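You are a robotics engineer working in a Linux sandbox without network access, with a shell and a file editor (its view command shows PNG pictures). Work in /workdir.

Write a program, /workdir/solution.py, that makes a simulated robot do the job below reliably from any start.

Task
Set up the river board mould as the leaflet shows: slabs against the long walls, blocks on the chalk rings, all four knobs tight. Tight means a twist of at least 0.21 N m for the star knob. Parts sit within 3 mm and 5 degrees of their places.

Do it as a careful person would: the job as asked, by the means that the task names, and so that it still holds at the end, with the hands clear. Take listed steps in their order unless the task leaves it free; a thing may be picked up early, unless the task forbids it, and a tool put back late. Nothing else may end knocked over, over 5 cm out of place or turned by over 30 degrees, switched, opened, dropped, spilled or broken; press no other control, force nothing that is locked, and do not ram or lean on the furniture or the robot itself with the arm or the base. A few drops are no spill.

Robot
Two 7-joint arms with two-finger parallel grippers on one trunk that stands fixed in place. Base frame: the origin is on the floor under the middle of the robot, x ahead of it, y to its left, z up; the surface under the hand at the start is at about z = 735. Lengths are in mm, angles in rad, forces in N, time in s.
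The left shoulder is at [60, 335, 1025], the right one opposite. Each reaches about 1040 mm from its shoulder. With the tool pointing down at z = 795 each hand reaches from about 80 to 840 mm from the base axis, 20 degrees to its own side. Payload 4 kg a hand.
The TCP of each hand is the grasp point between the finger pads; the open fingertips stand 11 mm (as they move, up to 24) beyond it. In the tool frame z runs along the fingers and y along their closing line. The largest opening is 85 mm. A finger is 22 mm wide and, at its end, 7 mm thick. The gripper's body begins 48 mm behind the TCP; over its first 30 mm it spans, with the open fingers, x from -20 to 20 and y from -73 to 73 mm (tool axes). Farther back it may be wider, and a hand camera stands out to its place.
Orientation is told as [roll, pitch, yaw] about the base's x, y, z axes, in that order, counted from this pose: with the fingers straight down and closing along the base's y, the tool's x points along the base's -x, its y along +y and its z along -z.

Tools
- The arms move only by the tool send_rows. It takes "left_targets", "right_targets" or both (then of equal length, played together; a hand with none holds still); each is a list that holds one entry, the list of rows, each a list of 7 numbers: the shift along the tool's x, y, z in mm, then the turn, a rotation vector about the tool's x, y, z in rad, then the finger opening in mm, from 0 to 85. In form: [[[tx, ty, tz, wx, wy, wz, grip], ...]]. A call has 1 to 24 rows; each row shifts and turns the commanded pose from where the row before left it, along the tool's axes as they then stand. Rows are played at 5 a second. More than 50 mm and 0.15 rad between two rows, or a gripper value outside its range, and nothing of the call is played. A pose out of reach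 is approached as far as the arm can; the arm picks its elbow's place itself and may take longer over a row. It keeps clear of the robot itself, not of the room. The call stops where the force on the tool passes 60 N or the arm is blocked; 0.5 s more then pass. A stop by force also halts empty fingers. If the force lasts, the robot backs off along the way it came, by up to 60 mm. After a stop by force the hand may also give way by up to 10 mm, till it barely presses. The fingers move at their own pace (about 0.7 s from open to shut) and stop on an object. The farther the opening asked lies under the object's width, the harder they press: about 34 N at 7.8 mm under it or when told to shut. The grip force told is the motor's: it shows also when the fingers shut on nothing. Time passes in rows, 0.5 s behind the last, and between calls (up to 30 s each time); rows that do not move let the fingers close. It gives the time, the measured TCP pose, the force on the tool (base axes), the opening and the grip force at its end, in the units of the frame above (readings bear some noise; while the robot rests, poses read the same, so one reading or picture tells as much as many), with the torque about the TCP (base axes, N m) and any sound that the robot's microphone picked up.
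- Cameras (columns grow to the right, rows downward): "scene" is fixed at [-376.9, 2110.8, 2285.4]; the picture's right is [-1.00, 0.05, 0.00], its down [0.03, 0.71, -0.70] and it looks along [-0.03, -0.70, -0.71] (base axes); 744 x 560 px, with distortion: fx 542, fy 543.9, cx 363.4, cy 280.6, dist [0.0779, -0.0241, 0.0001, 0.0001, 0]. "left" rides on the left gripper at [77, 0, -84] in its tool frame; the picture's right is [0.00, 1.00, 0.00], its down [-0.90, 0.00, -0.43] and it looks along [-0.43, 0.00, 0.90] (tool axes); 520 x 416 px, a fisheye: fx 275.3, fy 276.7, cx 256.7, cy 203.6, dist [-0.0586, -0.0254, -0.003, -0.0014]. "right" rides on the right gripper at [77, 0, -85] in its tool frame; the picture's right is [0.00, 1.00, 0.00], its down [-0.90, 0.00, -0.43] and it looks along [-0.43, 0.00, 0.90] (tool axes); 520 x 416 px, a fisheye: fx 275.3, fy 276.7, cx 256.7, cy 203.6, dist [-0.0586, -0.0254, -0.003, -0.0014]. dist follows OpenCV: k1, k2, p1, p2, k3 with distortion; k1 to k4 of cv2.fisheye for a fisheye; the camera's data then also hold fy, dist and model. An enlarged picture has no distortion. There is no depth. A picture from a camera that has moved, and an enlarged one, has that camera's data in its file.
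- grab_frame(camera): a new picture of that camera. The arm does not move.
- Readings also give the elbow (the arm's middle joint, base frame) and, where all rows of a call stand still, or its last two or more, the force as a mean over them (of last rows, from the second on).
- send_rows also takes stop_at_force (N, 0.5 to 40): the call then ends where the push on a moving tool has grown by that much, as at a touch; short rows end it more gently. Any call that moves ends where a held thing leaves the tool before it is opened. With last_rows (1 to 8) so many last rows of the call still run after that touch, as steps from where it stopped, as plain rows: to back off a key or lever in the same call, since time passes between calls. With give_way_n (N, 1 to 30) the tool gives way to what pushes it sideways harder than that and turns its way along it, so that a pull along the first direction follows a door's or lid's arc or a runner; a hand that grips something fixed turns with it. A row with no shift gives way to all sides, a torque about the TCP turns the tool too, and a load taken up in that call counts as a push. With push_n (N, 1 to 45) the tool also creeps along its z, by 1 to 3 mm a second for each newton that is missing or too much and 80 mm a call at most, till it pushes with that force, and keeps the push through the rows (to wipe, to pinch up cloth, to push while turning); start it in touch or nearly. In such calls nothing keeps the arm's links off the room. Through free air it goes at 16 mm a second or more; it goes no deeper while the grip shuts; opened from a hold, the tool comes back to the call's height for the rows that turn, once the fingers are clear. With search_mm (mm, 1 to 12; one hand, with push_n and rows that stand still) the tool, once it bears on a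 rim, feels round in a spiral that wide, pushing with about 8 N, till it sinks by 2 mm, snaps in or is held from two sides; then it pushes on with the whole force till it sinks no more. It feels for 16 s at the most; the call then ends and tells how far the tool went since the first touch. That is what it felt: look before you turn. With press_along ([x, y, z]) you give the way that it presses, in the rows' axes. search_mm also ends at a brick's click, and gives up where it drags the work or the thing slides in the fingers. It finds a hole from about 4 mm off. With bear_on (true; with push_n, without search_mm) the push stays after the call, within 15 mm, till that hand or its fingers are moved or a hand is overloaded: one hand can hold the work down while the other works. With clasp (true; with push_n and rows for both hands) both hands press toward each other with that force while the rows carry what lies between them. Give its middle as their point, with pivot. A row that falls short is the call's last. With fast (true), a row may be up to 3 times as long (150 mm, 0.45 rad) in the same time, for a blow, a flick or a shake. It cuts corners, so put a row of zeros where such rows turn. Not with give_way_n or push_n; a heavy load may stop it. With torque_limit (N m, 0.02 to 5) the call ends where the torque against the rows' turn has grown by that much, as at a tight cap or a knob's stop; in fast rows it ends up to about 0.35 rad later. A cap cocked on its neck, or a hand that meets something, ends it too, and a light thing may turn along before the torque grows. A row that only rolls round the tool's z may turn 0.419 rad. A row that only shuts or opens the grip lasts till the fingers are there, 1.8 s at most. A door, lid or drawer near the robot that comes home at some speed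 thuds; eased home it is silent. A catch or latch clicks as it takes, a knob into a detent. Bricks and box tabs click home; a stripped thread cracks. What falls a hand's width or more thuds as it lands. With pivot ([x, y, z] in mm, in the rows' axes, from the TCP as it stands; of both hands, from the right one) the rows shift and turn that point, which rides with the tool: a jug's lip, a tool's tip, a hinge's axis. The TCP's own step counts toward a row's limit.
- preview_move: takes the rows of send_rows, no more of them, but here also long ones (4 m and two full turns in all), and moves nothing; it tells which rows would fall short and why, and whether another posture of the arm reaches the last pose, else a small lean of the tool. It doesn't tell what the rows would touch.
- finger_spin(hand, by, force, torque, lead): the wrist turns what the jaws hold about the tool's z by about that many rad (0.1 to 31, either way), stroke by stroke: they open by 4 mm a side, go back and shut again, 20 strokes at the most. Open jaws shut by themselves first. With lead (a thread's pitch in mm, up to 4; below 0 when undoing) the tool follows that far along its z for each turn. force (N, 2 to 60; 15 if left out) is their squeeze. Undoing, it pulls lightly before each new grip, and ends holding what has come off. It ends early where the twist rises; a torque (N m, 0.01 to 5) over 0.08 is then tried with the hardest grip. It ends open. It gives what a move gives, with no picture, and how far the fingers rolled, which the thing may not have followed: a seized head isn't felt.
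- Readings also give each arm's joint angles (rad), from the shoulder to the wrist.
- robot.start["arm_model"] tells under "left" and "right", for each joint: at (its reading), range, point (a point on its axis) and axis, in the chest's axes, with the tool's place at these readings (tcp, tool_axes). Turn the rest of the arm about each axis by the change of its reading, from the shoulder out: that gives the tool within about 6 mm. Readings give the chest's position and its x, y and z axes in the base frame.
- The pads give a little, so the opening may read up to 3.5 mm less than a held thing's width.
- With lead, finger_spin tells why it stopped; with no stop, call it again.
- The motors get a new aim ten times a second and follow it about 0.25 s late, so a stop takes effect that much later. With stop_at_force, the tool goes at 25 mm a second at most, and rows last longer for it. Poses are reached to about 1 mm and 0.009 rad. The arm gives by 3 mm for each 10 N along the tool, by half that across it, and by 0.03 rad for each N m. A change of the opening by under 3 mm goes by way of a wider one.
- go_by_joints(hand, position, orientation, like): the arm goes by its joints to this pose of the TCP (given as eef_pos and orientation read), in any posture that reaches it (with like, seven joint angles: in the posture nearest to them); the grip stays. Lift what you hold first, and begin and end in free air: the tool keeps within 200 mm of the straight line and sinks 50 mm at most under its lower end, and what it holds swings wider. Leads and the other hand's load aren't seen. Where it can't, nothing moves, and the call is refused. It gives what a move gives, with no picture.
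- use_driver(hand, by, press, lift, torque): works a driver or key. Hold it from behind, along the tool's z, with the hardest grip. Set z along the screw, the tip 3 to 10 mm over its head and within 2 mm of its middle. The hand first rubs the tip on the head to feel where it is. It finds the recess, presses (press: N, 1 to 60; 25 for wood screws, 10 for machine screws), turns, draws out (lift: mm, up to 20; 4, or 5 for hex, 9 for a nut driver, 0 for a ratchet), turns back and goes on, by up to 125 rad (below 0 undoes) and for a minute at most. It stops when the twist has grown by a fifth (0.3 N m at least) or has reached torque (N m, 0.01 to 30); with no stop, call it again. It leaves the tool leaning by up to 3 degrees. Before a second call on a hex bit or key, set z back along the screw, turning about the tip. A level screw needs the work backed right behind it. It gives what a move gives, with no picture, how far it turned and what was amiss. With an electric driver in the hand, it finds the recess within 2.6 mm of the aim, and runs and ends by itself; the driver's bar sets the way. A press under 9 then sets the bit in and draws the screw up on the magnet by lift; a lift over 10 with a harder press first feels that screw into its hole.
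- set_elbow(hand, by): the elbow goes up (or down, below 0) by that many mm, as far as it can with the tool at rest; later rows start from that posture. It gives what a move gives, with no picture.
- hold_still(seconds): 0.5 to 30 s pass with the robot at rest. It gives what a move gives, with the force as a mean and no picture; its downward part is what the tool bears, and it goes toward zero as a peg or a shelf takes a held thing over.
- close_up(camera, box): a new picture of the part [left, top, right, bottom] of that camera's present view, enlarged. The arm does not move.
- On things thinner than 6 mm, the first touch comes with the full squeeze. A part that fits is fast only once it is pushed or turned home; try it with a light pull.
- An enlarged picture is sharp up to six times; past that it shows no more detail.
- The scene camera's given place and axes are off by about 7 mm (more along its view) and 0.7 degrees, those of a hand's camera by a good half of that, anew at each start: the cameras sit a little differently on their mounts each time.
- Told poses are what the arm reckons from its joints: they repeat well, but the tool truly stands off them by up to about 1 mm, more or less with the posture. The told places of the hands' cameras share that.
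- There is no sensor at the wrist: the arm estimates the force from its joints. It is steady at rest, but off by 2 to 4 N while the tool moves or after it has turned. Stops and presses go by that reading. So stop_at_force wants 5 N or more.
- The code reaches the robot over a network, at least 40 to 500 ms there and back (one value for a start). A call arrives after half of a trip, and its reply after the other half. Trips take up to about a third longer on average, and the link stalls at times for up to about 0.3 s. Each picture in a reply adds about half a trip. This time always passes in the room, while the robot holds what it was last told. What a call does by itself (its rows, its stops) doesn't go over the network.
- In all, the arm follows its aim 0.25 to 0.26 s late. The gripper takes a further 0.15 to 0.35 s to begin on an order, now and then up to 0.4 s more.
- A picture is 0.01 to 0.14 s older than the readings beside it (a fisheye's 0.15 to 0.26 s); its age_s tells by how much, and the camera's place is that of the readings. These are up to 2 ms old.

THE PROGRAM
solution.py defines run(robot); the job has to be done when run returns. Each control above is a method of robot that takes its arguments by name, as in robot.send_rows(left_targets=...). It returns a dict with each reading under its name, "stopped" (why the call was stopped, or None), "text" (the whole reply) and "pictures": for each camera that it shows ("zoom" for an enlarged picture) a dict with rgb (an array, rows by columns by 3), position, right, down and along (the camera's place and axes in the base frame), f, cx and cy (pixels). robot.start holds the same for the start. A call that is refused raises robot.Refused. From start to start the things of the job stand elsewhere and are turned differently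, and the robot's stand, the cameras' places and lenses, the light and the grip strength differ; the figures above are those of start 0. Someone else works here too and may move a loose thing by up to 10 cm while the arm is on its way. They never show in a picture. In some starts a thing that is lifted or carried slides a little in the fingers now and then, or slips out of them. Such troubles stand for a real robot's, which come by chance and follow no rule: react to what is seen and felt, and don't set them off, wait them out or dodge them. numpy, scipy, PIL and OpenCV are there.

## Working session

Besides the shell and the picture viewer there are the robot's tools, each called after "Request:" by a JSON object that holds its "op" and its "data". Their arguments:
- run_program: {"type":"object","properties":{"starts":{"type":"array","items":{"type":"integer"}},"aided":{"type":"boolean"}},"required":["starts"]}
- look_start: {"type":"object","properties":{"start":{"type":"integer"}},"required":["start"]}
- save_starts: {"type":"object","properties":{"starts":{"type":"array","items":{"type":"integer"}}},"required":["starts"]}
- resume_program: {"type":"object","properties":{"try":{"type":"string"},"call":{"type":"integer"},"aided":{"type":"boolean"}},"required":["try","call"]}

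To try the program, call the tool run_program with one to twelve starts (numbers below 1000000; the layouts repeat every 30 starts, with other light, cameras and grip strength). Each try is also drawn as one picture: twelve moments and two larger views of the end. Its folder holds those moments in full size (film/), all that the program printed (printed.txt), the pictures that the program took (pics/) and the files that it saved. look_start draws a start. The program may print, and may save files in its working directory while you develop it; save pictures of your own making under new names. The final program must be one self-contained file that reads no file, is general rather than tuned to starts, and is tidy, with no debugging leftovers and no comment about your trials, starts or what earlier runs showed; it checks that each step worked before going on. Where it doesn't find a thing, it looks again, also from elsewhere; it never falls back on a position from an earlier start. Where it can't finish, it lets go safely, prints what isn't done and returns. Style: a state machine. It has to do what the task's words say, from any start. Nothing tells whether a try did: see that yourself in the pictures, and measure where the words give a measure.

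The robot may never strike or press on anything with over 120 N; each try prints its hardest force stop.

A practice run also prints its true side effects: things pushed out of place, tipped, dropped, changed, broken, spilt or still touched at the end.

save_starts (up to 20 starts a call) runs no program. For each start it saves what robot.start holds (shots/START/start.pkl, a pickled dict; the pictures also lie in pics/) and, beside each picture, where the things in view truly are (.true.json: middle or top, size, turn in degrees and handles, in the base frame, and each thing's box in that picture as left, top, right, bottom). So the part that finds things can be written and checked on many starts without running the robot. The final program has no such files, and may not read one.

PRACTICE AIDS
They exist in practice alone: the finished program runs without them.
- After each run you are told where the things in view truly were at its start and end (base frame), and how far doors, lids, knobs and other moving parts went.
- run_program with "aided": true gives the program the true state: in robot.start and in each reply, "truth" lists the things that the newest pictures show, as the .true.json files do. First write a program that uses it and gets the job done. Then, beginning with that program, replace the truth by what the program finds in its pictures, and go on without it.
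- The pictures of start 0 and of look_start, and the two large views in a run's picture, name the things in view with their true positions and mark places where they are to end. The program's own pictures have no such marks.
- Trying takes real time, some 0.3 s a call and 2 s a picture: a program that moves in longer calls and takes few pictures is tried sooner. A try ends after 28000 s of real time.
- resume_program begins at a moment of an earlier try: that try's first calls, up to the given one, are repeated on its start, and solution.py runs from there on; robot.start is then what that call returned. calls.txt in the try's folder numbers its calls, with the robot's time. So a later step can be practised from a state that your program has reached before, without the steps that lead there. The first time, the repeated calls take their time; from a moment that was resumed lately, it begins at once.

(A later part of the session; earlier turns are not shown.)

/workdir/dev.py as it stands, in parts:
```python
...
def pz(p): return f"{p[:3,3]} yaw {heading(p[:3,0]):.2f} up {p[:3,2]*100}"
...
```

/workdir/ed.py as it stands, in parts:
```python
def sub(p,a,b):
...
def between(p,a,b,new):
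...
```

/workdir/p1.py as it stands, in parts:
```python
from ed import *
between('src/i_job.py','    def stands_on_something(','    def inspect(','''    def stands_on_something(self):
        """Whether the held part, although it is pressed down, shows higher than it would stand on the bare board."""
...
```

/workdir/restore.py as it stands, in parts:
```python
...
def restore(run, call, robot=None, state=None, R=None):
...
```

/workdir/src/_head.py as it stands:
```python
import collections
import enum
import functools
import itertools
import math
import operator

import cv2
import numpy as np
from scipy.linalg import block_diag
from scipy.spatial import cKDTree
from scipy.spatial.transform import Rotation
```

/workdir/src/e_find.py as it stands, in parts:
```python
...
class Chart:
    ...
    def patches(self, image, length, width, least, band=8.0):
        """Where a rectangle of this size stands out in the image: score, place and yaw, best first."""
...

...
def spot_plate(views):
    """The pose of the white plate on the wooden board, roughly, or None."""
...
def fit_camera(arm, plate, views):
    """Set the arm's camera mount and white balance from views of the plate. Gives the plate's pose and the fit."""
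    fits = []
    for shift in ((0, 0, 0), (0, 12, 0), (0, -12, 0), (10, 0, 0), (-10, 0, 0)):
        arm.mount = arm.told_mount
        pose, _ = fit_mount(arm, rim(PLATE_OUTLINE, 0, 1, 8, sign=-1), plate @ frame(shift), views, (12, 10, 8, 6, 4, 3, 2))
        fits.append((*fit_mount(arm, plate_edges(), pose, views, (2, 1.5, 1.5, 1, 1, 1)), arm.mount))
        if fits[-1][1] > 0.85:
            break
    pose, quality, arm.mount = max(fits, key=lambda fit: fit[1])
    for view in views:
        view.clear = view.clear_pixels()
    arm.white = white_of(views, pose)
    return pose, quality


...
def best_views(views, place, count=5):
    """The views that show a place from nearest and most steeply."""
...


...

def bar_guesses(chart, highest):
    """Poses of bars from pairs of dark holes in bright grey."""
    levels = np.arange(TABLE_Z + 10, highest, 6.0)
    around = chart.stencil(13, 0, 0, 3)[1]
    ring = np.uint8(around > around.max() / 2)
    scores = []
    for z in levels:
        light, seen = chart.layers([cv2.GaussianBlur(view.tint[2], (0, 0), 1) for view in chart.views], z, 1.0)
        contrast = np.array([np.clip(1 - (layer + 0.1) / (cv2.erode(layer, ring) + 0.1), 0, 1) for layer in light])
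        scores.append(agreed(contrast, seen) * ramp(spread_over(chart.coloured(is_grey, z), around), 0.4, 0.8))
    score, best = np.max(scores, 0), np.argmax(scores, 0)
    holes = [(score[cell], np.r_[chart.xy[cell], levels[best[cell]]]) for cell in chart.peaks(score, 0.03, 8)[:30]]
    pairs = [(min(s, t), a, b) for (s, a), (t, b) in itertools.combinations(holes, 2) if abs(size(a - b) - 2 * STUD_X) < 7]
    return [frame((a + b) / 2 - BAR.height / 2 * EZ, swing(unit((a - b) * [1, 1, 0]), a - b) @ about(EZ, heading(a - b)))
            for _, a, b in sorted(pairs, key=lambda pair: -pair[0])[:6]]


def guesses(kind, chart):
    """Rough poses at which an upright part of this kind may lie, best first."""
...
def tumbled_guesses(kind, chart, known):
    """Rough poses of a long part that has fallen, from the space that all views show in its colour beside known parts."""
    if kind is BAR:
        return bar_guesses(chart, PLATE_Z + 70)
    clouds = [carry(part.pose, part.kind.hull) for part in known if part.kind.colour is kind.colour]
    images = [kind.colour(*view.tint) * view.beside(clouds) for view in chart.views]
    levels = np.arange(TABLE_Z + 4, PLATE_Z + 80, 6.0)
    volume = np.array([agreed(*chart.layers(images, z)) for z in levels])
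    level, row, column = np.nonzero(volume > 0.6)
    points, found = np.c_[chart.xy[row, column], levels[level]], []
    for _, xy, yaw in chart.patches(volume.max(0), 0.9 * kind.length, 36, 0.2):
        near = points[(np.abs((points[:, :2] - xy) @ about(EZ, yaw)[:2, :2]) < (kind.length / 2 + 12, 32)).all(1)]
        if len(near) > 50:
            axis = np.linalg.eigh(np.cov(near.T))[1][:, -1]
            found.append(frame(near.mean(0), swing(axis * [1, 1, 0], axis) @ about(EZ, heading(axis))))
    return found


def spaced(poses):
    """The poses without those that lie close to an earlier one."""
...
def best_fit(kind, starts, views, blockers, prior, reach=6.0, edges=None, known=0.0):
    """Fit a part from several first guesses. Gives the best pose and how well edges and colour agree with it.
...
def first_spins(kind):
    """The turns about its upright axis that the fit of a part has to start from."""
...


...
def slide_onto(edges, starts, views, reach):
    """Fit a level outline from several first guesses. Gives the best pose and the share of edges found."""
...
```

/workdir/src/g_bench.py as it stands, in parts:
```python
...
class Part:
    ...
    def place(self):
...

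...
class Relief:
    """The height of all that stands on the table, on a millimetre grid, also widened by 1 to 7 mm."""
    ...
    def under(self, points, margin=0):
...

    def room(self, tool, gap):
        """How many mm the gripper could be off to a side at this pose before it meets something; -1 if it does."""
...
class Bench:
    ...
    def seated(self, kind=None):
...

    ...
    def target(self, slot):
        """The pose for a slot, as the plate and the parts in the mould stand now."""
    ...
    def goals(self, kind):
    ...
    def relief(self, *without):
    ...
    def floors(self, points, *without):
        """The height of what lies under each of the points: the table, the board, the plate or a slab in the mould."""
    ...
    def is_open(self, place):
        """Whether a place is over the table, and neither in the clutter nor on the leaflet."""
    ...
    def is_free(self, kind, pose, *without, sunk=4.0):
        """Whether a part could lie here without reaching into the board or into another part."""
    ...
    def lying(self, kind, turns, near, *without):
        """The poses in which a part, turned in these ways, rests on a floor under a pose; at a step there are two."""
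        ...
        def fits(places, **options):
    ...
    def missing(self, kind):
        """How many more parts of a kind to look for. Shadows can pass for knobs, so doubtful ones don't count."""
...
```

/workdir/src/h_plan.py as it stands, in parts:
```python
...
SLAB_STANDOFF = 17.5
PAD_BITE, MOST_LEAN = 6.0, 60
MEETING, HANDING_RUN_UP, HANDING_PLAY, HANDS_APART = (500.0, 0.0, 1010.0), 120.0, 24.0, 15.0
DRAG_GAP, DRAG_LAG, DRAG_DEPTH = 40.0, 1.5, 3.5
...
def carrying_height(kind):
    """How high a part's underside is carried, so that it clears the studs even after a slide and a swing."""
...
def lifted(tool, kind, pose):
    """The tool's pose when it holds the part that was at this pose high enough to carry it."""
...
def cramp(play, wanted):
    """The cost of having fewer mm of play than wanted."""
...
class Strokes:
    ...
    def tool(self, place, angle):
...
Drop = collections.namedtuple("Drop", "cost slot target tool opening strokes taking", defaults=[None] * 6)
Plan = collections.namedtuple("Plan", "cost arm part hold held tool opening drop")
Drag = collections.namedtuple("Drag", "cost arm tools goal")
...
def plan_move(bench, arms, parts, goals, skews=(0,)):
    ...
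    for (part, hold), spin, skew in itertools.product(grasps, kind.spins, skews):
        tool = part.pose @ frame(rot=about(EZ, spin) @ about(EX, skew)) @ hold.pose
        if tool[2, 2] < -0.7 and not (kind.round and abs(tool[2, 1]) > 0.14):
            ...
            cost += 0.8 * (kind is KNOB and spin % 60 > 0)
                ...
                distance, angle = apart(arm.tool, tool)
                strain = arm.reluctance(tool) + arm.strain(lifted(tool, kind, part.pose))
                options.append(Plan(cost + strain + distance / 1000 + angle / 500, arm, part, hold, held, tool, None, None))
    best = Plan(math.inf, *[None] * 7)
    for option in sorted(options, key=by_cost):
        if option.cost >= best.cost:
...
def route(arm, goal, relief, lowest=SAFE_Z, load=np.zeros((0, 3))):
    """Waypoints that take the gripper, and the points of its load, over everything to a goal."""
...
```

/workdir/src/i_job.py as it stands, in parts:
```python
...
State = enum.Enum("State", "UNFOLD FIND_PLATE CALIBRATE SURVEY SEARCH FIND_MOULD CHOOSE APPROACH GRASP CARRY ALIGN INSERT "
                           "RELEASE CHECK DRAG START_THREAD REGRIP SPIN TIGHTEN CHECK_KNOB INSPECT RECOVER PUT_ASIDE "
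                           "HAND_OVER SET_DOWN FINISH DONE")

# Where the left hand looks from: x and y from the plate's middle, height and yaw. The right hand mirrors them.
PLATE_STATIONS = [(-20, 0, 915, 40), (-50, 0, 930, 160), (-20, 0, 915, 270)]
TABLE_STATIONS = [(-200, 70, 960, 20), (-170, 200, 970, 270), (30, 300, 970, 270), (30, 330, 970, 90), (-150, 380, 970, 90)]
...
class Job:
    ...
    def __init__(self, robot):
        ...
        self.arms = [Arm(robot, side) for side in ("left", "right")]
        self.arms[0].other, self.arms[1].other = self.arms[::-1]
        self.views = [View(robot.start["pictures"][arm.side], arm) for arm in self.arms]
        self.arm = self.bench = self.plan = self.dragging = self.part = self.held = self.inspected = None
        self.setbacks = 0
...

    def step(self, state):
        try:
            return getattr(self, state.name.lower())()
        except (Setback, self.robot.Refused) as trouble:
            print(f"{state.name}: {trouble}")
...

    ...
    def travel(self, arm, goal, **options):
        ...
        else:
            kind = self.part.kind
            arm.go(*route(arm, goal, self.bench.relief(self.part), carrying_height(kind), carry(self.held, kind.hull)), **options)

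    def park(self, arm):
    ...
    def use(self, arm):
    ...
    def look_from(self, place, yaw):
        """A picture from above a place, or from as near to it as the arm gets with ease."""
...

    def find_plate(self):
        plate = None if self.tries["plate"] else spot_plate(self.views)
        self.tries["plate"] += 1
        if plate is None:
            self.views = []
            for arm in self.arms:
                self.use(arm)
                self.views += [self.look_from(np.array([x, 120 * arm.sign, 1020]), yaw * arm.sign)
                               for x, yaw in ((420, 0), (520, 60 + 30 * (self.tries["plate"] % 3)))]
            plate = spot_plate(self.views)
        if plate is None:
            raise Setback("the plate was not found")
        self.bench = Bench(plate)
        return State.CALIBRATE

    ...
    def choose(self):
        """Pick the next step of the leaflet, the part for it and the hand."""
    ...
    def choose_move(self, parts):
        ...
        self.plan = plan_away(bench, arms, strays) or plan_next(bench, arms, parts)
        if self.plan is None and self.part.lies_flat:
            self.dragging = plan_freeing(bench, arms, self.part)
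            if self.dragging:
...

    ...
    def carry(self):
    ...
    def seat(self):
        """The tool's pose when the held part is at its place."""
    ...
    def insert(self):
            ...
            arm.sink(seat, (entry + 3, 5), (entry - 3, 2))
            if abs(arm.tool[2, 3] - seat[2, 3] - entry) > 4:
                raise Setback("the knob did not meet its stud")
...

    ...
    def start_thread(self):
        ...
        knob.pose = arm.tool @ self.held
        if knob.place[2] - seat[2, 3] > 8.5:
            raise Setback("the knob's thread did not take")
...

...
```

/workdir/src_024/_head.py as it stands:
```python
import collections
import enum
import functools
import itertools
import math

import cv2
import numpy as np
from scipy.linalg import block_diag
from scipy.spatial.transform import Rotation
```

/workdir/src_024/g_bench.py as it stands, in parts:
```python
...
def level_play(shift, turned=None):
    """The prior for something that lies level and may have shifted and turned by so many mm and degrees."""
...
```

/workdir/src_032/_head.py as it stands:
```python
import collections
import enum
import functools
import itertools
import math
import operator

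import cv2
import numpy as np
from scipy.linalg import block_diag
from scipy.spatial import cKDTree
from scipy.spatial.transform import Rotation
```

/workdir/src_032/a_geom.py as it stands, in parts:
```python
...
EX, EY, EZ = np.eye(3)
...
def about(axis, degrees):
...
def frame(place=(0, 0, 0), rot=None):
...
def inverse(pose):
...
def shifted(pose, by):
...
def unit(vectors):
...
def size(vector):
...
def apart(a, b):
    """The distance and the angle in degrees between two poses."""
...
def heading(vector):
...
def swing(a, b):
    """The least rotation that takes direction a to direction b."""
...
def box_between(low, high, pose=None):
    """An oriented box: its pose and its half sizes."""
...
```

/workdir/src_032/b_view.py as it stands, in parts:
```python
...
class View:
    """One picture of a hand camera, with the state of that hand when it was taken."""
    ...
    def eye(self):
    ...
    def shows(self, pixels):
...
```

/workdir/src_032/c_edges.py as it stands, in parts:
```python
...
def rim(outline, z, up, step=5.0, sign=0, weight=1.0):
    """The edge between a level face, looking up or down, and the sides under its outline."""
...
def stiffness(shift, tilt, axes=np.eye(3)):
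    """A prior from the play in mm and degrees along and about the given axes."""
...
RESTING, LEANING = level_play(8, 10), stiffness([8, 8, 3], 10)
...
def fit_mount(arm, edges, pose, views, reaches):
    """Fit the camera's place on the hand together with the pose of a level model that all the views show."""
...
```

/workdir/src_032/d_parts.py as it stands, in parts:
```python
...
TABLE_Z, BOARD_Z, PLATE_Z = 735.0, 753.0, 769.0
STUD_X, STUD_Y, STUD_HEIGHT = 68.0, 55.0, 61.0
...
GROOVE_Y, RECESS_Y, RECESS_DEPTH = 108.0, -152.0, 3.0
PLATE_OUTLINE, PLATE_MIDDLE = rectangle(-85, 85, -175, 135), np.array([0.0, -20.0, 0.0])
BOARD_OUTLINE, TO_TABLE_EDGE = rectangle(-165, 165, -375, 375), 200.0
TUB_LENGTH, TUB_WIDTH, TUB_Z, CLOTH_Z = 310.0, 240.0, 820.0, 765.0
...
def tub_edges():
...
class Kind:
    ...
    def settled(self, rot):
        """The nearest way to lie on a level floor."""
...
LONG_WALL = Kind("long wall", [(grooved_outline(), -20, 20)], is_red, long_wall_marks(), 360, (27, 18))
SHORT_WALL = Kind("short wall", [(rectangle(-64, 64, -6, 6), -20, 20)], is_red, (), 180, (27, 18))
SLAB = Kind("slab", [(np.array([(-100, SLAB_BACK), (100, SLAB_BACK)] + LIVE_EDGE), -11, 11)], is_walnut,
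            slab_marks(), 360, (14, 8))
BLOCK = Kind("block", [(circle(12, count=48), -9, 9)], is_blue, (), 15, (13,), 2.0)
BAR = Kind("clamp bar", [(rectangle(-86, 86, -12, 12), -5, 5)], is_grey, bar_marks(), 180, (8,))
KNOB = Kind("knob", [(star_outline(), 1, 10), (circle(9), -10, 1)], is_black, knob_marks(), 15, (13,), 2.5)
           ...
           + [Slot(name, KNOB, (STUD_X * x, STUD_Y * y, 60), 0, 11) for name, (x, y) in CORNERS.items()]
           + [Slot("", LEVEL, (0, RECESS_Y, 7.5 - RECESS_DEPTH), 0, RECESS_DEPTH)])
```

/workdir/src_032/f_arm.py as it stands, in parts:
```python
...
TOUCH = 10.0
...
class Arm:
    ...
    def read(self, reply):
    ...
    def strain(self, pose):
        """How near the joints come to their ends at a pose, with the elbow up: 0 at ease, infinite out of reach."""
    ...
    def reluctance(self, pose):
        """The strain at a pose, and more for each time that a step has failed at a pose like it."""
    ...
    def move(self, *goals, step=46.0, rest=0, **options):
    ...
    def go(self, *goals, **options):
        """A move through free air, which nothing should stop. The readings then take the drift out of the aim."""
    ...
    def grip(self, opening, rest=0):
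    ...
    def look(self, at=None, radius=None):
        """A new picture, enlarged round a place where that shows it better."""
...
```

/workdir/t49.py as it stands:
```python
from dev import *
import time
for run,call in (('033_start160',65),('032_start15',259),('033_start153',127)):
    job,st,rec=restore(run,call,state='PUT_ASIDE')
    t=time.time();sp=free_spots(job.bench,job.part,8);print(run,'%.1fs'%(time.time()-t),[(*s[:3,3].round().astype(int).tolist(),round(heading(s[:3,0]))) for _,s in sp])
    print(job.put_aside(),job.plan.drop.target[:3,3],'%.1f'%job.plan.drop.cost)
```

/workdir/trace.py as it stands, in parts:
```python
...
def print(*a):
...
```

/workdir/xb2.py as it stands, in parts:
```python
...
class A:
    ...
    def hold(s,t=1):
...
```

```bash
cd /workdir; cat > t51.py <<'E'
import re,glob,collections
T=collections.defaultdict(lambda:[0,0]);ex=[]
for f in sorted(glob.glob('runs/03[34]_*/out.txt')+glob.glob('runs/027_*/out.txt')):
    last=None;plan=None;st=None
    for l in open(f):
        m=re.match(r'== (\w+) #(\d+)',l)
        if m:
            st=m[1]
            if st=='GRASP' and plan: T[plan[0]][0]+=1; n=m[2]
            if st=='GRASP' and plan and plan[0][1]<=4: ex.append((f[5:17],m[2],plan[0]))
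        m=re.match(r'   plan (.*?) \[.* open (\d+)/(\d+)/(\d+)',l)
        if m: plan=((m[1],round((int(m[3])-int(m[2]))/2)*2),)
        if l.startswith('!! GRASP'): T[plan[0]][1]+=1; ex.append((f[5:17],n,plan[0],l[3:50].strip()))
for k in sorted(T): print(k,T[k],end='; ')
print();print(*ex,sep='\n')
E
python t51.py; grep -c "== DRAG" runs/03[34]_*/out.txt | tr '\n' ' '
```

```text
('block', 12) [6, 0]; ('block', 16) [140, 3]; ('clamp bar', 2) [4, 2]; ('clamp bar', 4) [1, 0]; ('clamp bar', 8) [1, 0]; ('clamp bar', 12) [8, 2]; ('clamp bar', 16) [52, 1]; ('knob', 4) [1, 0]; ('knob', 8) [2, 0]; ('knob', 12) [1, 0]; ('knob', 16) [127, 1]; ('long wall', 4) [1, 0]; ('long wall', 6) [2, 0]; ('long wall', 8) [1, 0]; ('long wall', 12) [4, 0]; ('long wall', 16) [68, 1]; ('short wall', 8) [1, 0]; ('short wall', 12) [2, 0]; ('short wall', 16) [81, 1]; ('slab', 12) [13, 0]; ('slab', 16) [57, 0]; ('spirit level', 12) [1, 0]; ('spirit level', 16) [33, 0]; 
('027_start145', '82', ('long wall', 16), 'GRASP: the fingers did not close on a long wall')
('027_start151', '544', ('knob', 4))
('027_start167', '328', ('clamp bar', 12), 'GRASP: the fingers did not close on a clamp bar')
('033_start150', '280', ('clamp bar', 12), 'GRASP: a finger met something beside a clamp ba')
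('033_start153', '231', ('block', 16), 'GRASP: the fingers did not close on a block')
('033_start154', '195', ('block', 16), 'GRASP: the fingers did not close on a block')
('033_start159', '292', ('clamp bar', 16), 'GRASP: a finger met something beside a clamp ba')
('033_start161', '215', ('block', 16), 'GRASP: the fingers did not close on a block')
('034_start171', '281', ('clamp bar', 4))
('034_start172', '103', ('short wall', 16), 'GRASP: a finger met something beside a short wa')
('034_start175', '50', ('long wall', 4))
('034_start188', '306', ('clamp bar', 2))
('034_start188', '306', ('clamp bar', 2), 'GRASP: a finger met something beside a clamp ba')
('034_start188', '312', ('clamp bar', 2))
('034_start188', '312', ('clamp bar', 2), 'GRASP: a finger met something beside a clamp ba')
('034_start188', '318', ('clamp bar', 2))
('034_start188', '474', ('knob', 16), 'GRASP: the arm was stopped on its way')
('034_start190', '278', ('clamp bar', 2))
runs/033_start150/out.txt:2 runs/033_start153/out.txt:2 runs/033_start154/out.txt:2 runs/033_start155/out.txt:2 runs/033_start156/out.txt:1 runs/033_start157/out.txt:2 runs/033_start158/out.txt:0 runs/033_start159/out.txt:2 runs/033_start160/out.txt:0 runs/033_start161/out.txt:2 runs/033_start162/out.txt:2 runs/033_start164/out.txt:2 runs/034_start165/out.txt:2 runs/034_start166/out.txt:2 runs/034_start171/out.txt:2 runs/034_start172/out.txt:2 runs/034_start173/out.txt:2 runs/034_start175/out.txt:2 runs/034_start186/out.txt:2 runs/034_start187/out.txt:2 runs/034_start188/out.txt:2 runs/034_start189/out.txt:3 runs/034_start190/out.txt:2 
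```

```bash
cd /workdir; cp -r src src_034; cat restore.py dev.py t49.py | head -90; grep -n "== CHOOSE" runs/034_start188/out.txt | awk -F'#' '{print $2}' | awk '$1>270 && $1<325' | tr '\n' ';'; grep -n "== CHOOSE" runs/034_start190/out.txt | awk -F'#' '{print $2}' | awk '$1>250 && $1<290' | tr '\n' ';'; grep -n "== CHOOSE" runs/034_start171/out.txt | awk -F'#' '{print $2}' | awk '$1>250 && $1<290' | tr '\n' ';';grep -n "== CHOOSE" runs/034_start175/out.txt | awk -F'#' '{print $2}' | awk '$1<60' | tr '\n' ';'
```

```text
import pickle, io, types
def records(run):
    out = []
    with open(f'/workdir/runs/{run}/log.pks', 'rb') as f:
        while True:
            try: out.append(pickle.load(f))
            except Exception: return out
def rebuild(l, arm):
    v = object.__new__(View); gap, mount = arm.gap, arm.mount; arm.gap = l['gap']
    globals().get('_vinit0', View.__init__)(v, l['cam'], arm); arm.gap = gap; v.number = l['number']; v.log = l
    return v
def restore(run, call, robot=None, state=None, R=None):
    R = R or records(run); rec = [l for l in R if l['kind'] == 'job' and l['call'] == call and state in (None, l['state'])][0]
    class U(pickle.Unpickler):
        def persistent_load(s, p):
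            if p[0] == 'kind': return [k for k in KIT if k.name == p[1]][0]
            if p[0] == 'slot': return [k for k in LEAFLET if k.name == p[1]][0]
            if p[0] == 'robot': return robot
            if p[0] == 'class': return globals()[p[1]]
            if p[0] == 'nt': return globals()[p[1]](**{k: p[2].get(k) for k in globals()[p[1]]._fields})
            return p
    job = U(io.BytesIO(rec['job'])).load(); V = {l['number']: l for l in R if l['kind'] == 'view'}
    arms = {a.side: a for a in job.arms}
    import functools
    mk = functools.cache(lambda p: rebuild(V[p[1]], arms[p[2]]))
    job.views = [mk(p) for p in job.views if p[1] in V]
    for q in set((job.bench.parts if job.bench else [])+([job.part] if job.part else [])):
        q.views = [mk(p) for p in q.views if p[1] in V] if hasattr(q, 'views') else best_views(job.views, q.place, 3)
    for a in job.arms: a.__dict__.setdefault('joints',[0,.3,0,0,0,0,a.__dict__.get('roll')])
    job.arms[0].other,job.arms[1].other=job.arms[::-1]
    if job.plan: job.plan.hold.__dict__.setdefault('roll',0)
    for a in job.arms: a.__dict__.setdefault('failures',[]); a.__dict__.setdefault('goal',a.aim)
    if job.plan: job.plan.hold.__dict__.setdefault('offset',0); job.plan.hold.__dict__.setdefault('tilt',0)
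    for q in (job.bench.parts if job.bench else [])+([job.part] if job.part else []): q.__dict__.setdefault('misses',0)
    if job.bench: job.bench.__dict__.setdefault('uneven',[])
    for k in ('inspected','dragging'): job.__dict__.setdefault(k, None)
    if robot is None: job.view_no = lambda n: rebuild(V[n], arms[V[n]['hand']])
    return job, State[rec['state']], rec
import pickle,glob,sys,types,json
_src=''.join(open(f).read() for f in ['/workdir/src/_head.py']+sorted(glob.glob('/workdir/src/[a-z]*.py')))
exec(compile(_src,'solution','exec'),globals())
from sheet import sheet
np.set_printoptions(precision=2,suppress=True,linewidth=200)
def load(run):
    L=pickle.load(open(run+'/log.pkl','rb'));arms={};V=[]
    for l in L:
        if l['hand'] not in arms:
            tm=l.get('told_mount')
            if tm is None: tm=inverse(frame(*l['pose']))@told_camera(l['cam'])
            arms[l['hand']]=types.SimpleNamespace(told_mount=tm,mount=tm.copy(),side=l['hand'])
        a=arms[l['hand']];a.gap=l['gap'];v=View(l['cam'],a);v.tag=l['tag'];v.log=l;V.append(v)
    return V,arms
def draw(view,items,k=2,blockers=()):
    im=cv2.resize(np.array(view.log['cam']['rgb']),None,fx=k,fy=k,interpolation=cv2.INTER_CUBIC)
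    for e,p in items:
        _,X,_,_=visible_edges(view,e,p,blockers)
        for u in (view.pixels(X)+.5)*k-.5: cv2.circle(im,tuple(np.round(u*8).astype(int).tolist()),8,(0,255,255),-1,cv2.LINE_AA,3)
    return im
def plane(view,T,u0,u1,v0,v1,res,step=10):
    U,W=np.meshgrid(np.arange(u0,u1,res),np.arange(v1,v0,-res))
    im=view.sample(view.pixels(carry(T,np.stack([U,W,0*U],-1)))).clip(0,255)
    im=(255*(im/255)**.7).astype(np.uint8).copy()
    for v in np.arange(np.ceil(v0/step)*step,v1,step):
        cv2.putText(im,str(int(v)),(0,int((v1-v)/res)),0,.35,(255,0,255),1)
        for u in np.arange(np.ceil(u0/step)*step,u1,step): cv2.circle(im,(int(round((u-u0)/res)),int(round((v1-v)/res))),1,(0,255,255),-1)
    for u in np.arange(np.ceil(u0/step)*step,u1,step): cv2.putText(im,str(int(u)),(int((u-u0)/res)-8,10),0,.35,(255,0,255),1)
    return im
def pz(p): return f"{p[:3,3]} yaw {heading(p[:3,0]):.2f} up {p[:3,2]*100}"
if 'gripper_boxes' not in globals():
    def gripper_boxes(gap): return [box_between([-12,s*gap/2,-30],[12,s*(gap/2+9),24]) for s in(1,-1)]+[box_between([-20,s*gap/2,-80],[20,s*75,-12]) for s in(1,-1)]+[box_between([-38,-40,-150],[38,40,-60])]
def load_start(s):
    d=pickle.load(open(f'/workdir/shots/{s}/start.pkl','rb'));V=[]
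    for h in ('left','right'):
        tool=frame(d[h+'_eef_pos'],Rotation.from_euler('xyz',d[h+'_orientation']).as_matrix()@TOOL_DOWN)
        tm=inverse(tool)@told_camera(d['pictures'][h]);a=types.SimpleNamespace(told_mount=tm,mount=tm.copy(),side=h,gap=d[h+'_finger_gap'])
        v=View(d['pictures'][h],a);v.log=dict(cam=d['pictures'][h]);V.append(v)
    return V
def truth(s):
    th={}
    for c in ('scene','left','right'):
        for t in json.load(open(f'/workdir/shots/{s%30}/pics/000_{c}.true.json'))['things']: th[(t['name'],tuple(t['centre']))]=t
    return [th[k] for k in sorted(th)]
def records(run):
    out=[]
    with open(f'/workdir/runs/{run}/log.pks','rb') as f:
        while True:
            try: out.append(pickle.load(f))
            except Exception: return out
def loadv(run,told=False):
    arms={};V=[]
278 t 555;285 t 573;303 t 606;310 t 629;316 t 644;255 t 465;275 t 504;252 t 494;258 t 512;278 t 554;47 t 100;
```

```bash
cd /workdir; cat > e2.py <<'E'
from ed import *
sub('src/i_job.py','''        if self.plan is None and self.part.lies_flat:
            self.dragging''','''        cramped = self.plan and self.plan.part in parts and self.plan.opening < self.plan.hold.width + LEAST_PLAY
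        if cramped:
            self.part = self.plan.part
        if (self.plan is None or cramped) and self.part.lies_flat:
            self.dragging''')
sub('src/h_plan.py','PAD_BITE, MOST_LEAN = 6.0, 60','PAD_BITE, MOST_LEAN, LEAST_PLAY = 6.0, 60, 3.0')
sub('src/i_job.py','if abs(arm.tool[2, 3] - seat[2, 3] - entry) > 4:','if arm.tool[2, 3] - seat[2, 3] > entry + 4:')
sub('src/i_job.py','if knob.place[2] - seat[2, 3] > 8.5:','if not 1.5 < knob.place[2] - seat[2, 3] < 8.5:')
E
python e2.py; cat > t52.py <<'E'
from dev import *
exec(open('restore.py').read())
import time
for run,call in (('034_start188',303),('034_start190',275),('034_start171',278),('034_start175',47)):
    job,st,rec=restore(run,call,None,'CHOOSE');t=time.time()
    s=job.choose();print(run,s,'%.0fs'%(time.time()-t),job.part.kind.name,pz(job.part.pose),job.plan and (round(job.plan.cost,1),job.plan.opening-job.plan.hold.width),job.dragging and s is State.DRAG and (job.dragging.cost,pz(job.dragging.goal)))
E
python t52.py; python lg.py 034_start188 462 480 s | cut -c1-230 | head -40
```

```text
034_start188 State.DRAG 5s clamp bar [538.54 326.52 740.  ] yaw 2.77 up [ -0.   0. 100.] (np.float64(11.9), np.float64(2.0)) (1.2365194872364078, '[537.71 343.5  740.  ] yaw 2.77 up [ -0.   0. 100.]')
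034_start190 State.DRAG 6s clamp bar [426.23 470.45 740.  ] yaw -5.96 up [  0.  -0. 100.] (np.float64(11.8), np.float64(2.0)) (1.115303068181541, '[427.99 487.35 740.  ] yaw -5.96 up [  0.  -0. 100.]')
034_start171 State.APPROACH 5s clamp bar [471.13 423.25 740.  ] yaw 6.87 up [  0.  -0. 100.] (np.float64(7.6), np.float64(4.0)) False
034_start175 State.APPROACH 3s long wall [441.26 176.74 773.  ] yaw -179.65 up [  0.   0. 100.] (np.float64(4.1), np.float64(6.0)) None
 knob [-68. -55. 60.] yaw -71.4 up [ -0.01 0.02 100. ] r0.83 near right knob | plate [678.63 -53.74 769. ] yaw -0.1 up [ turned 2194 h -0.7
== CHECK_KNOB #470 t 987
 knob [-67.15 -54.91 60.24] yaw 43.7 up [ -0. 0.02 100. ] r0.83 near right knob | plate [677.45 -54.37 769. ] yaw -0.1 up [ turned 2194 h 0.2
== CHOOSE #472 t 987
 plan knob [488.95 -19.4 762.99] yaw 30.3 up [ -0. -0. 100.] r0.56 right cost 4.4 hold [ 3.08 0. 20.49] lean 10 roll 0 open 32/48/44 far right knob
== APPROACH #472 t 987
 plan knob [487.67 -21.47 763. ] yaw 30.4 up [ 0. 0. 100.] r0.61 right cost 4.3 hold [ 3.08 0. 20.49] lean 10 roll 0 open 32/48/44 far right knob
== GRASP #474 t 992
!! GRASP: the arm was stopped on its way
 knob [-190.16 32.13 -6.1 ] yaw 31.1 up [-1.53 0. 99.99] r0.61 None | plate [677.45 -54.37 769. ] yaw -0.1 up [
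== RECOVER #480 t 1002
```

```bash
cd /workdir; awk 'length>120{print FILENAME":"FNR": "length}' src/*.py | wc -l; awk 'length>120{print FILENAME":"FNR": "$0}' src/*.py
```

```text
45
src/d_parts.py:43:         grid = np.stack(np.meshgrid(*[np.linspace(-h, h, math.ceil(2 * h / step) + 1) for h in half]), -1).reshape(-1, 3)
src/e_find.py:18:             seen.append(view.shows(pixels) & (np.linalg.norm(self.xy - view.eye[:2], axis=2) < slant * (view.eye[2] - z)))
src/e_find.py:34:         out = (np.abs(offsets) - [length / 2, width / 2]).max(2) if width else np.linalg.norm(offsets, axis=2) - length / 2
src/e_find.py:95:         pose, _ = fit_mount(arm, rim(PLATE_OUTLINE, 0, 1, 8, sign=-1), plate @ frame(shift), views, (12, 10, 8, 6, 4, 3, 2))
src/e_find.py:144:     pairs = [(min(s, t), a, b) for (s, a), (t, b) in itertools.combinations(holes, 2) if abs(size(a - b) - 2 * STUD_X) < 7]
src/e_find.py:145:     return [frame((a + b) / 2 - BAR.height / 2 * EZ, swing(unit((a - b) * [1, 1, 0]), a - b) @ about(EZ, heading(a - b)))
src/e_find.py:163:     """Rough poses of a long part that has fallen, from the space that all views show in its colour beside known parts."""
src/e_find.py:198:     rated = [(pose, share * max(known, ramp(colour_match(kind, pose, views, blockers), 0.2, 0.6))) for pose, share in fine]
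src/f_arm.py:57:         return self.strain(pose) + sum(2 * (np.abs(pose - other)[:2] < (0.2, 0.2, 0.2, 15)).all() for other in self.failures)
src/f_arm.py:126:         """Go down on the line through a pose, in stages of (height above it, step), until a touch. True if none came."""
src/g_bench.py:49:             cv2.fillConvexPoly(heights, np.int32(np.round(outline[:, :2] - self.CORNER)[:, ::-1]), int(outline[0, 2] * 10))
src/g_bench.py:101:         return self.seated({SHORT_WALL: LONG_WALL, SLAB: LONG_WALL, BLOCK: SLAB}[kind]) if kind in (SHORT_WALL, SLAB, BLOCK) else []
src/g_bench.py:128:         return Relief(patches + self.clutter, [carry(part.pose, part.kind.cloud) for part in self.parts if part not in without])
src/g_bench.py:153:         for _, xy, along in chart.patches(1 - chart.share(is_pine, PLATE_Z), *np.ptp(PLATE_OUTLINE, axis=0), 0.1, 18)[:3]:
src/g_bench.py:155:             starts += [middle @ frame(shift - PLATE_MIDDLE) for shift in itertools.product((-12, 0, 12), (-30, -15, 0, 15, 30), [0])]
src/g_bench.py:163:         pose, quality = fit_pose(part.kind.seated_edges, part.pose, views, (2.5, 1.5, 1.0), level_play(1.5), self.blockers(part))
src/g_bench.py:171:         prior = stiffness([1 if part.kind.round else 0.3, 2, 0.1], [1, 0.1, 8 if part.kind is KNOB else 1.5], tool[:3, :3])
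src/g_bench.py:203:             tub, quality = slide_onto(tub_edges(), starts, best_views(views, shifted(pose, TUB_Z * EZ)[:3, 3] * [1, 0.8, 1], 4), 14)
src/g_bench.py:222:         return all(cv2.pointPolygonTest(np.float32(outline[:, :2]), tuple(place[:2]), True) < -10 for outline in self.clutter)
src/g_bench.py:227:         return self.is_open(pose[:3, 3]) and (points[:, 2] + sunk < self.floors(points, *without)).mean() < 0.02 and all(
src/g_bench.py:228:             (np.abs(carry(inverse(middle), points)) < half).all(1).mean() < 0.15 for middle, half in self.blockers(*without))
src/g_bench.py:237:         blockers = self.blockers(*without) + [box_between([*BOARD_OUTLINE[0], -20], [*BOARD_OUTLINE[2], -1], self.board)]
src/g_bench.py:238:         upright = self.lying(kind, [about(EZ, heading(guess[:3, 0]) + spin) for spin in first_spins(kind)], guess, *without)
src/g_bench.py:250:             best = best_fit(kind, self.lying(kind, [kind.settled(free[0][:3, :3])], free[0], *without), views, blockers, RESTING)
src/g_bench.py:277:         found = fits(spaced([guess for guess in guesses(kind, chart) if self.is_free(kind, guess, sunk=10)])[:self.missing(kind) + 5])
src/h_plan.py:19:         self.roll, self.offset, self.lean, self.width, self.tilt = roll, offset, lean, high - low, max(0, lean - MOST_LEAN)
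src/h_plan.py:31:     """The steep leans are for round parts that lie on their rim or upside down; those can also be held by their top end."""
src/h_plan.py:104:         if (50 < abs(taking.offset - hold.offset) < 95 and 70 < angle_between(hold.pose[:3, 2], taking.pose[:3, 2]) < 125
src/h_plan.py:112:     """The cheapest way to offer a part that is held rolled over to the other hand, which can then set it down upright."""
src/h_plan.py:136:             ways = [kind.lying(way[:3, :3] @ about(EY, -hold.tilt), target[:3, 3] - kind.height / 2 * EZ) for way in ways]
src/h_plan.py:165:             cost = hold.cost + (skew / (25 if kind.round else 6)) ** 2 + 8 * (1 + tool[2, 2]) + 20 * max(0.0, 0.52 - part.rating)
src/h_plan.py:171:                 options.append(Plan(cost + strain + distance / 1000 + angle / 500, arm, part, hold, held, tool, None, None))
src/h_plan.py:181:             option = option._replace(cost=option.cost + drop.cost + cramp(play, 5), opening=width + 2 * spare, drop=drop)
src/h_plan.py:206:         if len(chosen) < count and all(apart(pose, other)[0] > 70 or apart(pose, other)[1] > 45 for other in chosen + bench.uneven):
src/h_plan.py:275:             options.append(Drag(cost + cramp(min(relief.room(tool, DRAG_GAP) for tool in tools), 3), arm, tools, goals[-1]))
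src/h_plan.py:314:         touching = [(cloud[:, 2] < relief.under(cloud, 7) + 5).any() for cloud in (carry(pose, points) for pose in poses)]
src/h_plan.py:320:         hubs = [frame([450, np.clip(pose[1, 3], -200, 200), max(up[2, 3], down[2, 3])], pose[:3, :3]) for pose in (up, down)]
src/i_job.py:3: State = enum.Enum("State", "UNFOLD FIND_PLATE CALIBRATE SURVEY SEARCH FIND_MOULD CHOOSE APPROACH GRASP CARRY ALIGN INSERT "
src/i_job.py:9: TABLE_STATIONS = [(-200, 70, 960, 20), (-170, 200, 970, 270), (30, 300, 970, 270), (30, 330, 970, 90), (-150, 380, 970, 90)]
src/i_job.py:52:             arm.go(*route(arm, goal, self.bench.relief(self.part), carrying_height(kind), carry(self.held, kind.hull)), **options)
src/i_job.py:81:         return [self.look_from(np.r_[place[:2] + ahead * about(EZ, yaw)[:2, 0], height], yaw) for yaw in self.arm.sign * np.array(yaws)]
src/i_job.py:125:             views += [self.look_from_station(x, y + sway, z, yaw + sway / 2) for x, y, z, yaw in PLATE_STATIONS + TABLE_STATIONS]
src/i_job.py:410:         pose, rating = best_fit(KNOB, starts, views[1:], bench.blockers(knob), stiffness([0.4, 0.4, 3], [0.1, 0.1, 10]), 3.0)
src/i_job.py:484:         part.pose = best_fit(part.kind, starts, [giver.look(), taker.look()], [], stiffness([3, 1, 5], [1, 8, 1], giver.tool[:3, :3]))[0]
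src/i_job.py:488:             if taker.move(tool, step=5, stop_at_force=TOUCH) and taker.grip(hold.width - 12) and abs(taker.gap - hold.width) < 4:
```

```bash
cd /workdir; cat > e3.py <<'E'
from ed import *
sub('src/_head.py','import collections\n','''"""Set up the river board mould as its leaflet shows.

The steps, in the leaflet's order: long walls over the studs, short walls into their grooves, slabs against the long
walls, blocks on the chalk rings, clamp bars, four knobs done up tight, and the spirit level into its recess.

The hand cameras are first calibrated on the mould's plate. Parts are found by their colour and measured by fitting
models of their edges: as they lie, again in the fingers, and once more after they are let go. A step that fails leads
to a recovery, which goes on from what is seen and felt. The state machine is the class Job at the end of this file.

Lengths are in mm, forces in N and angles in degrees, unless they are rotation vectors. A pose is a 4 x 4 matrix.
"""

import collections
''')
sub('src/d_parts.py','''        grid = np.stack(np.meshgrid(*[np.linspace(-h, h, math.ceil(2 * h / step) + 1) for h in half]), -1).reshape(-1, 3)
''','''        ticks = [np.linspace(-h, h, math.ceil(2 * h / step) + 1) for h in half]
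        grid = np.stack(np.meshgrid(*ticks), -1).reshape(-1, 3)
''')
sub('src/d_parts.py','''RECESS_DEPTH), 0, RECESS_DEPTH)])
''','''RECESS_DEPTH), 0, RECESS_DEPTH)])


''')
f='src/e_find.py'
sub(f,'''            seen.append(view.shows(pixels) & (np.linalg.norm(self.xy - view.eye[:2], axis=2) < slant * (view.eye[2] - z)))
''','''            steep = np.linalg.norm(self.xy - view.eye[:2], axis=2) < slant * (view.eye[2] - z)
            seen.append(view.shows(pixels) & steep)
''')
sub(f,'''        out = (np.abs(offsets) - [length / 2, width / 2]).max(2) if width else np.linalg.norm(offsets, axis=2) - length / 2
''','''        out = ((np.abs(offsets) - [length / 2, width / 2]).max(2) if width else
               np.linalg.norm(offsets, axis=2) - length / 2)
''')
sub(f,'''    fits = []
    for shift in ((0, 0, 0)''','''    fits, outline = [], rim(PLATE_OUTLINE, 0, 1, 8, sign=-1)
    for shift in ((0, 0, 0)''')
sub(f,'fit_mount(arm, rim(PLATE_OUTLINE, 0, 1, 8, sign=-1), plate','fit_mount(arm, outline, plate')
sub(f,'''itertools.combinations(holes, 2) if abs(size(a - b) - 2 * STUD_X) < 7]
    return [frame((a + b) / 2 - BAR.height / 2 * EZ, swing(unit((a - b) * [1, 1, 0]), a - b) @ about(EZ, heading(a - b)))
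''','''itertools.combinations(holes, 2)
             if abs(size(a - b) - 2 * STUD_X) < 7]
    return [lying_along((a + b) / 2 - BAR.height / 2 * EZ, a - b)
''')
sub(f,'''found.append(frame(near.mean(0), swing(axis * [1, 1, 0], axis) @ about(EZ, heading(axis))))''','found.append(lying_along(near.mean(0), axis))')
sub(f,'''def bar_guesses(''','''def lying_along(place, direction):
    """The pose of a long part that points in a direction and has not rolled."""
    return frame(place, swing(unit(direction * [1, 1, 0]), direction) @ about(EZ, heading(direction)))


def bar_guesses(''')
sub(f,'Rough poses of a long part that has fallen, from the space that all views show in its colour beside known parts.','Rough poses of a fallen long part, from the space that all views show in its colour beside known parts.')
sub(f,'''0.2, 0.6))) for pose, share in fine]''','''0.2, 0.6)))
             for pose, share in fine]''')
f='src/f_arm.py'
sub(f,'''        return self.strain(pose) + sum(2 * (np.abs(pose - other)[:2] < (0.2, 0.2, 0.2, 15)).all() for other in self.failures)
''','''        failures = sum((np.abs(pose - other)[:2] < (0.2, 0.2, 0.2, 15)).all() for other in self.failures)
        return self.strain(pose) + 2 * failures
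''')
sub(f,'Go down on the line through a pose, in stages of (height above it, step), until a touch. True if none came.','Go straight down to a pose, in stages of (height above it, step), until a touch. True if none came.')
f='src/g_bench.py'
sub(f,'''            cv2.fillConvexPoly(heights, np.int32(np.round(outline[:, :2] - self.CORNER)[:, ::-1]), int(outline[0, 2] * 10))
''','''            corners = np.int32(np.round(outline[:, :2] - self.CORNER)[:, ::-1])
            cv2.fillConvexPoly(heights, corners, int(outline[0, 2] * 10))
''')
sub(f,'''        return self.seated({SHORT_WALL: LONG_WALL, SLAB: LONG_WALL, BLOCK: SLAB}[kind]) if kind in (SHORT_WALL, SLAB, BLOCK) else []
''','''        guide = {SHORT_WALL: LONG_WALL, SLAB: LONG_WALL, BLOCK: SLAB}.get(kind)
        return self.seated(guide) if guide else []
''')
sub(f,'''        return Relief(patches + self.clutter, [carry(part.pose, part.kind.cloud) for part in self.parts if part not in without])
''','''        clouds = [carry(part.pose, part.kind.cloud) for part in self.parts if part not in without]
        return Relief(patches + self.clutter, clouds)
''')
sub(f,'''        for _, xy, along in chart.patches(1 - chart.share(is_pine, PLATE_Z), *np.ptp(PLATE_OUTLINE, axis=0), 0.1, 18)[:3]:
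''','''        covered = 1 - chart.share(is_pine, PLATE_Z)
        shifts = np.array(list(itertools.product((-12, 0, 12), (-30, -15, 0, 15, 30), [0])))
        for _, xy, along in chart.patches(covered, *np.ptp(PLATE_OUTLINE, axis=0), 0.1, 18)[:3]:
''')
sub(f,'for shift in itertools.product((-12, 0, 12), (-30, -15, 0, 15, 30), [0])]','for shift in shifts]')
sub(f,'''(2.5, 1.5, 1.0), level_play(1.5), self.blockers(part))''','''(2.5, 1.5, 1.0), level_play(1.5),
                                 self.blockers(part))''')
sub(f,'''2, 0.1], [1, 0.1, 8 if part.kind is KNOB else 1.5], tool[:3, :3])''','''2, 0.1], [1, 0.1, 8 if part.kind is KNOB else 1.5],
                          tool[:3, :3])''')
sub(f,'''            tub, quality = slide_onto(tub_edges(), starts, best_views(views, shifted(pose, TUB_Z * EZ)[:3, 3] * [1, 0.8, 1], 4), 14)
''','''            inner_rim = shifted(pose, TUB_Z * EZ)[:3, 3] * [1, 0.8, 1]
            tub, quality = slide_onto(tub_edges(), starts, best_views(views, inner_rim, 4), 14)
''')
sub(f,'''True) < -10 for outline in self.clutter)''','''True) < -10
                   for outline in self.clutter)''')
sub(f,'''        return self.is_open(pose[:3, 3]) and (points[:, 2] + sunk < self.floors(points, *without)).mean() < 0.02 and all(
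            (np.abs(carry(inverse(middle), points)) < half).all(1).mean() < 0.15 for middle, half in self.blockers(*without))
''','''        if not self.is_open(pose[:3, 3]) or (points[:, 2] + sunk < self.floors(points, *without)).mean() >= 0.02:
            return False
        return all((np.abs(carry(inverse(middle), points)) < half).all(1).mean() < 0.15
                   for middle, half in self.blockers(*without))
''')
sub(f,'''        blockers = self.blockers(*without) + [box_between([*BOARD_OUTLINE[0], -20], [*BOARD_OUTLINE[2], -1], self.board)]
        upright = self.lying(kind, [about(EZ, heading(guess[:3, 0]) + spin) for spin in first_spins(kind)], guess, *without)
''','''        board = box_between([*BOARD_OUTLINE[0], -20], [*BOARD_OUTLINE[2], -1], self.board)
        blockers = self.blockers(*without) + [board]
        turns = [about(EZ, heading(guess[:3, 0]) + spin) for spin in first_spins(kind)]
        upright = self.lying(kind, turns, guess, *without)
''')
sub(f,'''            best = best_fit(kind, self.lying(kind, [kind.settled(free[0][:3, :3])], free[0], *without), views, blockers, RESTING)
''','''            settled = self.lying(kind, [kind.settled(free[0][:3, :3])], free[0], *without)
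            best = best_fit(kind, settled, views, blockers, RESTING)
''')
sub(f,'''        found = fits(spaced([guess for guess in guesses(kind, chart) if self.is_free(kind, guess, sunk=10)])[:self.missing(kind) + 5])
''','''        places = spaced([guess for guess in guesses(kind, chart) if self.is_free(kind, guess, sunk=10)])
        found = fits(places[:self.missing(kind) + 5])
''')
f='src/h_plan.py'
sub(f,'''        self.roll, self.offset, self.lean, self.width, self.tilt = roll, offset, lean, high - low, max(0, lean - MOST_LEAN)
''','''        self.roll, self.offset, self.lean = roll, offset, lean
        self.width, self.tilt = high - low, max(0, lean - MOST_LEAN)
''')
sub(f,'The steep leans are for round parts that lie on their rim or upside down; those can also be held by their top end.','All ways to hold a part. The steep leans are for round parts that lie on their rim or upside down.')
sub(f,'''< 95 and 70 < angle_between''','''< 95
                and 70 < angle_between''')
sub(f,'The cheapest way to offer a part that is held rolled over to the other hand, which can then set it down upright.','The cheapest way to offer a rolled-over part to the other hand, which can then set it down upright.')
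sub(f,'''            ways = [kind.lying(way[:3, :3] @ about(EY, -hold.tilt), target[:3, 3] - kind.height / 2 * EZ) for way in ways]
''','''            foot = target[:3, 3] - kind.height / 2 * EZ
            ways = [kind.lying(way[:3, :3] @ about(EY, -hold.tilt), foot) for way in ways]
''')
sub(f,''' + 8 * (1 + tool[2, 2]) + 20 * max(0.0, 0.52 - part.rating)
            cost += 0.8 *''',''' + 8 * (1 + tool[2, 2])
            cost += 20 * max(0.0, 0.52 - part.rating) + 0.8 *''')
sub(f,'''                strain = arm.reluctance(tool) + arm.strain(lifted(tool, kind, part.pose))
                options.append(Plan(cost + strain + distance / 1000 + angle / 500, arm, part, hold, held, tool, None, None))
    best = Plan(math.inf, *[None] * 7)
''','''                strain = arm.reluctance(tool) + arm.strain(lifted(tool, kind, part.pose))
                options.append(Plan(cost + strain + distance / 1000 + angle / 500, arm, part, hold, held, tool))
    best = Plan(math.inf)
''')
sub(f,'"cost arm part hold held tool opening drop")','"cost arm part hold held tool opening drop", defaults=[None] * 7)')
sub(f,'''            option = option._replace(cost=option.cost + drop.cost + cramp(play, 5), opening=width + 2 * spare, drop=drop)
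            best = min(best, option, key=by_cost)
''','''            cost = option.cost + drop.cost + cramp(play, 5)
            best = min(best, option._replace(cost=cost, opening=width + 2 * spare, drop=drop), key=by_cost)
''')
sub(f,'''        if len(chosen) < count and all(apart(pose, other)[0] > 70 or apart(pose, other)[1] > 45 for other in chosen + bench.uneven):
''','''        differences = (apart(pose, other) for other in chosen + bench.uneven)
        if len(chosen) < count and all(distance > 70 or angle > 45 for distance, angle in differences):
''')
sub(f,'''            options.append(Drag(cost + cramp(min(relief.room(tool, DRAG_GAP) for tool in tools), 3), arm, tools, goals[-1]))
''','''            room = min(relief.room(tool, DRAG_GAP) for tool in tools)
            options.append(Drag(cost + cramp(room, 3), arm, tools, goals[-1]))
''')
sub(f,'''        touching = [(cloud[:, 2] < relief.under(cloud, 7) + 5).any() for cloud in (carry(pose, points) for pose in poses)]
''','''        clouds = (carry(pose, points) for pose in poses)
        touching = [(cloud[:, 2] < relief.under(cloud, 7) + 5).any() for cloud in clouds]
''')
sub(f,'''pose[:3, :3]) for pose in (up, down)]''','''pose[:3, :3])
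                for pose in (up, down)]''')
f='src/i_job.py'
between(f,'State = enum.Enum(','\n# Where the left','''State = enum.Enum("State", """
    UNFOLD FIND_PLATE CALIBRATE SURVEY SEARCH FIND_MOULD
    CHOOSE APPROACH GRASP CARRY ALIGN INSERT RELEASE CHECK DRAG
    START_THREAD REGRIP SPIN TIGHTEN CHECK_KNOB
    RECOVER PUT_ASIDE HAND_OVER SET_DOWN INSPECT FINISH DONE""")
''')
sub(f,'''(30, 300, 970, 270), (30, 330''','''(30, 300, 970, 270),
                  (30, 330''')
sub(f,'''            kind = self.part.kind
            arm.go(*route(arm, goal, self.bench.relief(self.part), carrying_height(kind), carry(self.held, kind.hull)), **options)
''','''            lowest, load = carrying_height(self.part.kind), carry(self.held, self.part.kind.hull)
            arm.go(*route(arm, goal, self.bench.relief(self.part), lowest, load), **options)
''')
sub(f,'''height], yaw) for yaw in self.arm.sign''','''height], yaw)
                for yaw in self.arm.sign''')
sub(f,'''yaw + sway / 2) for x, y, z, yaw''','''yaw + sway / 2)
                      for x, y, z, yaw''')
sub(f,'''        pose, rating = best_fit(KNOB, starts, views[1:], bench.blockers(knob), stiffness([0.4, 0.4, 3], [0.1, 0.1, 10]), 3.0)
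''','''        on_stud = stiffness([0.4, 0.4, 3], [0.1, 0.1, 10])
        pose, rating = best_fit(KNOB, starts, views[1:], bench.blockers(knob), on_stud, 3.0)
''')
sub(f,'''        part.pose = best_fit(part.kind, starts, [giver.look(), taker.look()], [], stiffness([3, 1, 5], [1, 8, 1], giver.tool[:3, :3]))[0]
''','''        in_fingers = stiffness([3, 1, 5], [1, 8, 1], giver.tool[:3, :3])
        part.pose = best_fit(part.kind, starts, [giver.look(), taker.look()], [], in_fingers)[0]
''')
sub(f,'''            if taker.move(tool, step=5, stop_at_force=TOUCH) and taker.grip(hold.width - 12) and abs(taker.gap - hold.width) < 4:
''','''            arrived = taker.move(tool, step=5, stop_at_force=TOUCH)
            if arrived and taker.grip(hold.width - 12) and abs(taker.gap - hold.width) < 4:
''')
sub(f,'''        self.views = [View(robot.start["pictures"][arm.side], arm) for arm in self.arms]
''','')
between(f,'    def find_plate(self):','        if plate is None:\n            raise','''    def find_plate(self):
        """Spot the plate in the pictures of the start or, failing that, in new ones."""
        self.tries["plate"] += 1
        plate = None
        if self.tries["plate"] == 1:
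            plate = spot_plate(self.start_views)
        if plate is None:
            views = []
            for arm in self.arms:
                self.use(arm)
                views += [self.look_from(np.array([x, 120 * arm.sign, 1020]), yaw * arm.sign)
                          for x, yaw in ((420, 0), (520, 60 + 30 * (self.tries["plate"] % 3)))]
            plate = spot_plate(views)
''')
sub(f,'''self.arms[::-1]
''','''self.arms[::-1]
        self.start_views = [View(robot.start["pictures"][arm.side], arm) for arm in self.arms]
''')
sub(f,'''    def step(self, state):
        try:''','''    def step(self, state):
        """Run one state. A setback, a refused call or a fit that has nothing to go by leads to the recovery."""
        try:''')
sub(f,'except (Setback, self.robot.Refused) as','except (Setback, self.robot.Refused, ValueError, LookupError, cv2.error) as')
E
python e3.py; sed -i 's/job\.views/job.start_views/g' restore.py trace.py; sed -i "s/^    job.start_views = \[mk(p) for p in job.start_views if p\[1\] in V\]/    job.start_views = [mk(p) for p in job.__dict__.get('start_views', job.__dict__.get('views')) if p[1] in V]/" restore.py;  awk 'length>120{print FILENAME":"FNR": "$0}' src/*.py; python build.py; python t52.py
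```

```text
2384 lines
034_start188 State.DRAG 4s clamp bar [538.54 326.52 740.  ] yaw 2.77 up [ -0.   0. 100.] (np.float64(11.9), np.float64(2.0)) (1.2365194872364078, '[537.71 343.5  740.  ] yaw 2.77 up [ -0.   0. 100.]')
034_start190 State.DRAG 4s clamp bar [426.23 470.45 740.  ] yaw -5.96 up [  0.  -0. 100.] (np.float64(11.8), np.float64(2.0)) (1.115303068181541, '[427.99 487.35 740.  ] yaw -5.96 up [  0.  -0. 100.]')
034_start171 State.APPROACH 4s clamp bar [471.13 423.25 740.  ] yaw 6.87 up [  0.  -0. 100.] (np.float64(7.6), np.float64(4.0)) False
034_start175 State.APPROACH 1s long wall [441.26 176.74 773.  ] yaw -179.65 up [  0.   0. 100.] (np.float64(4.1), np.float64(6.0)) None
```

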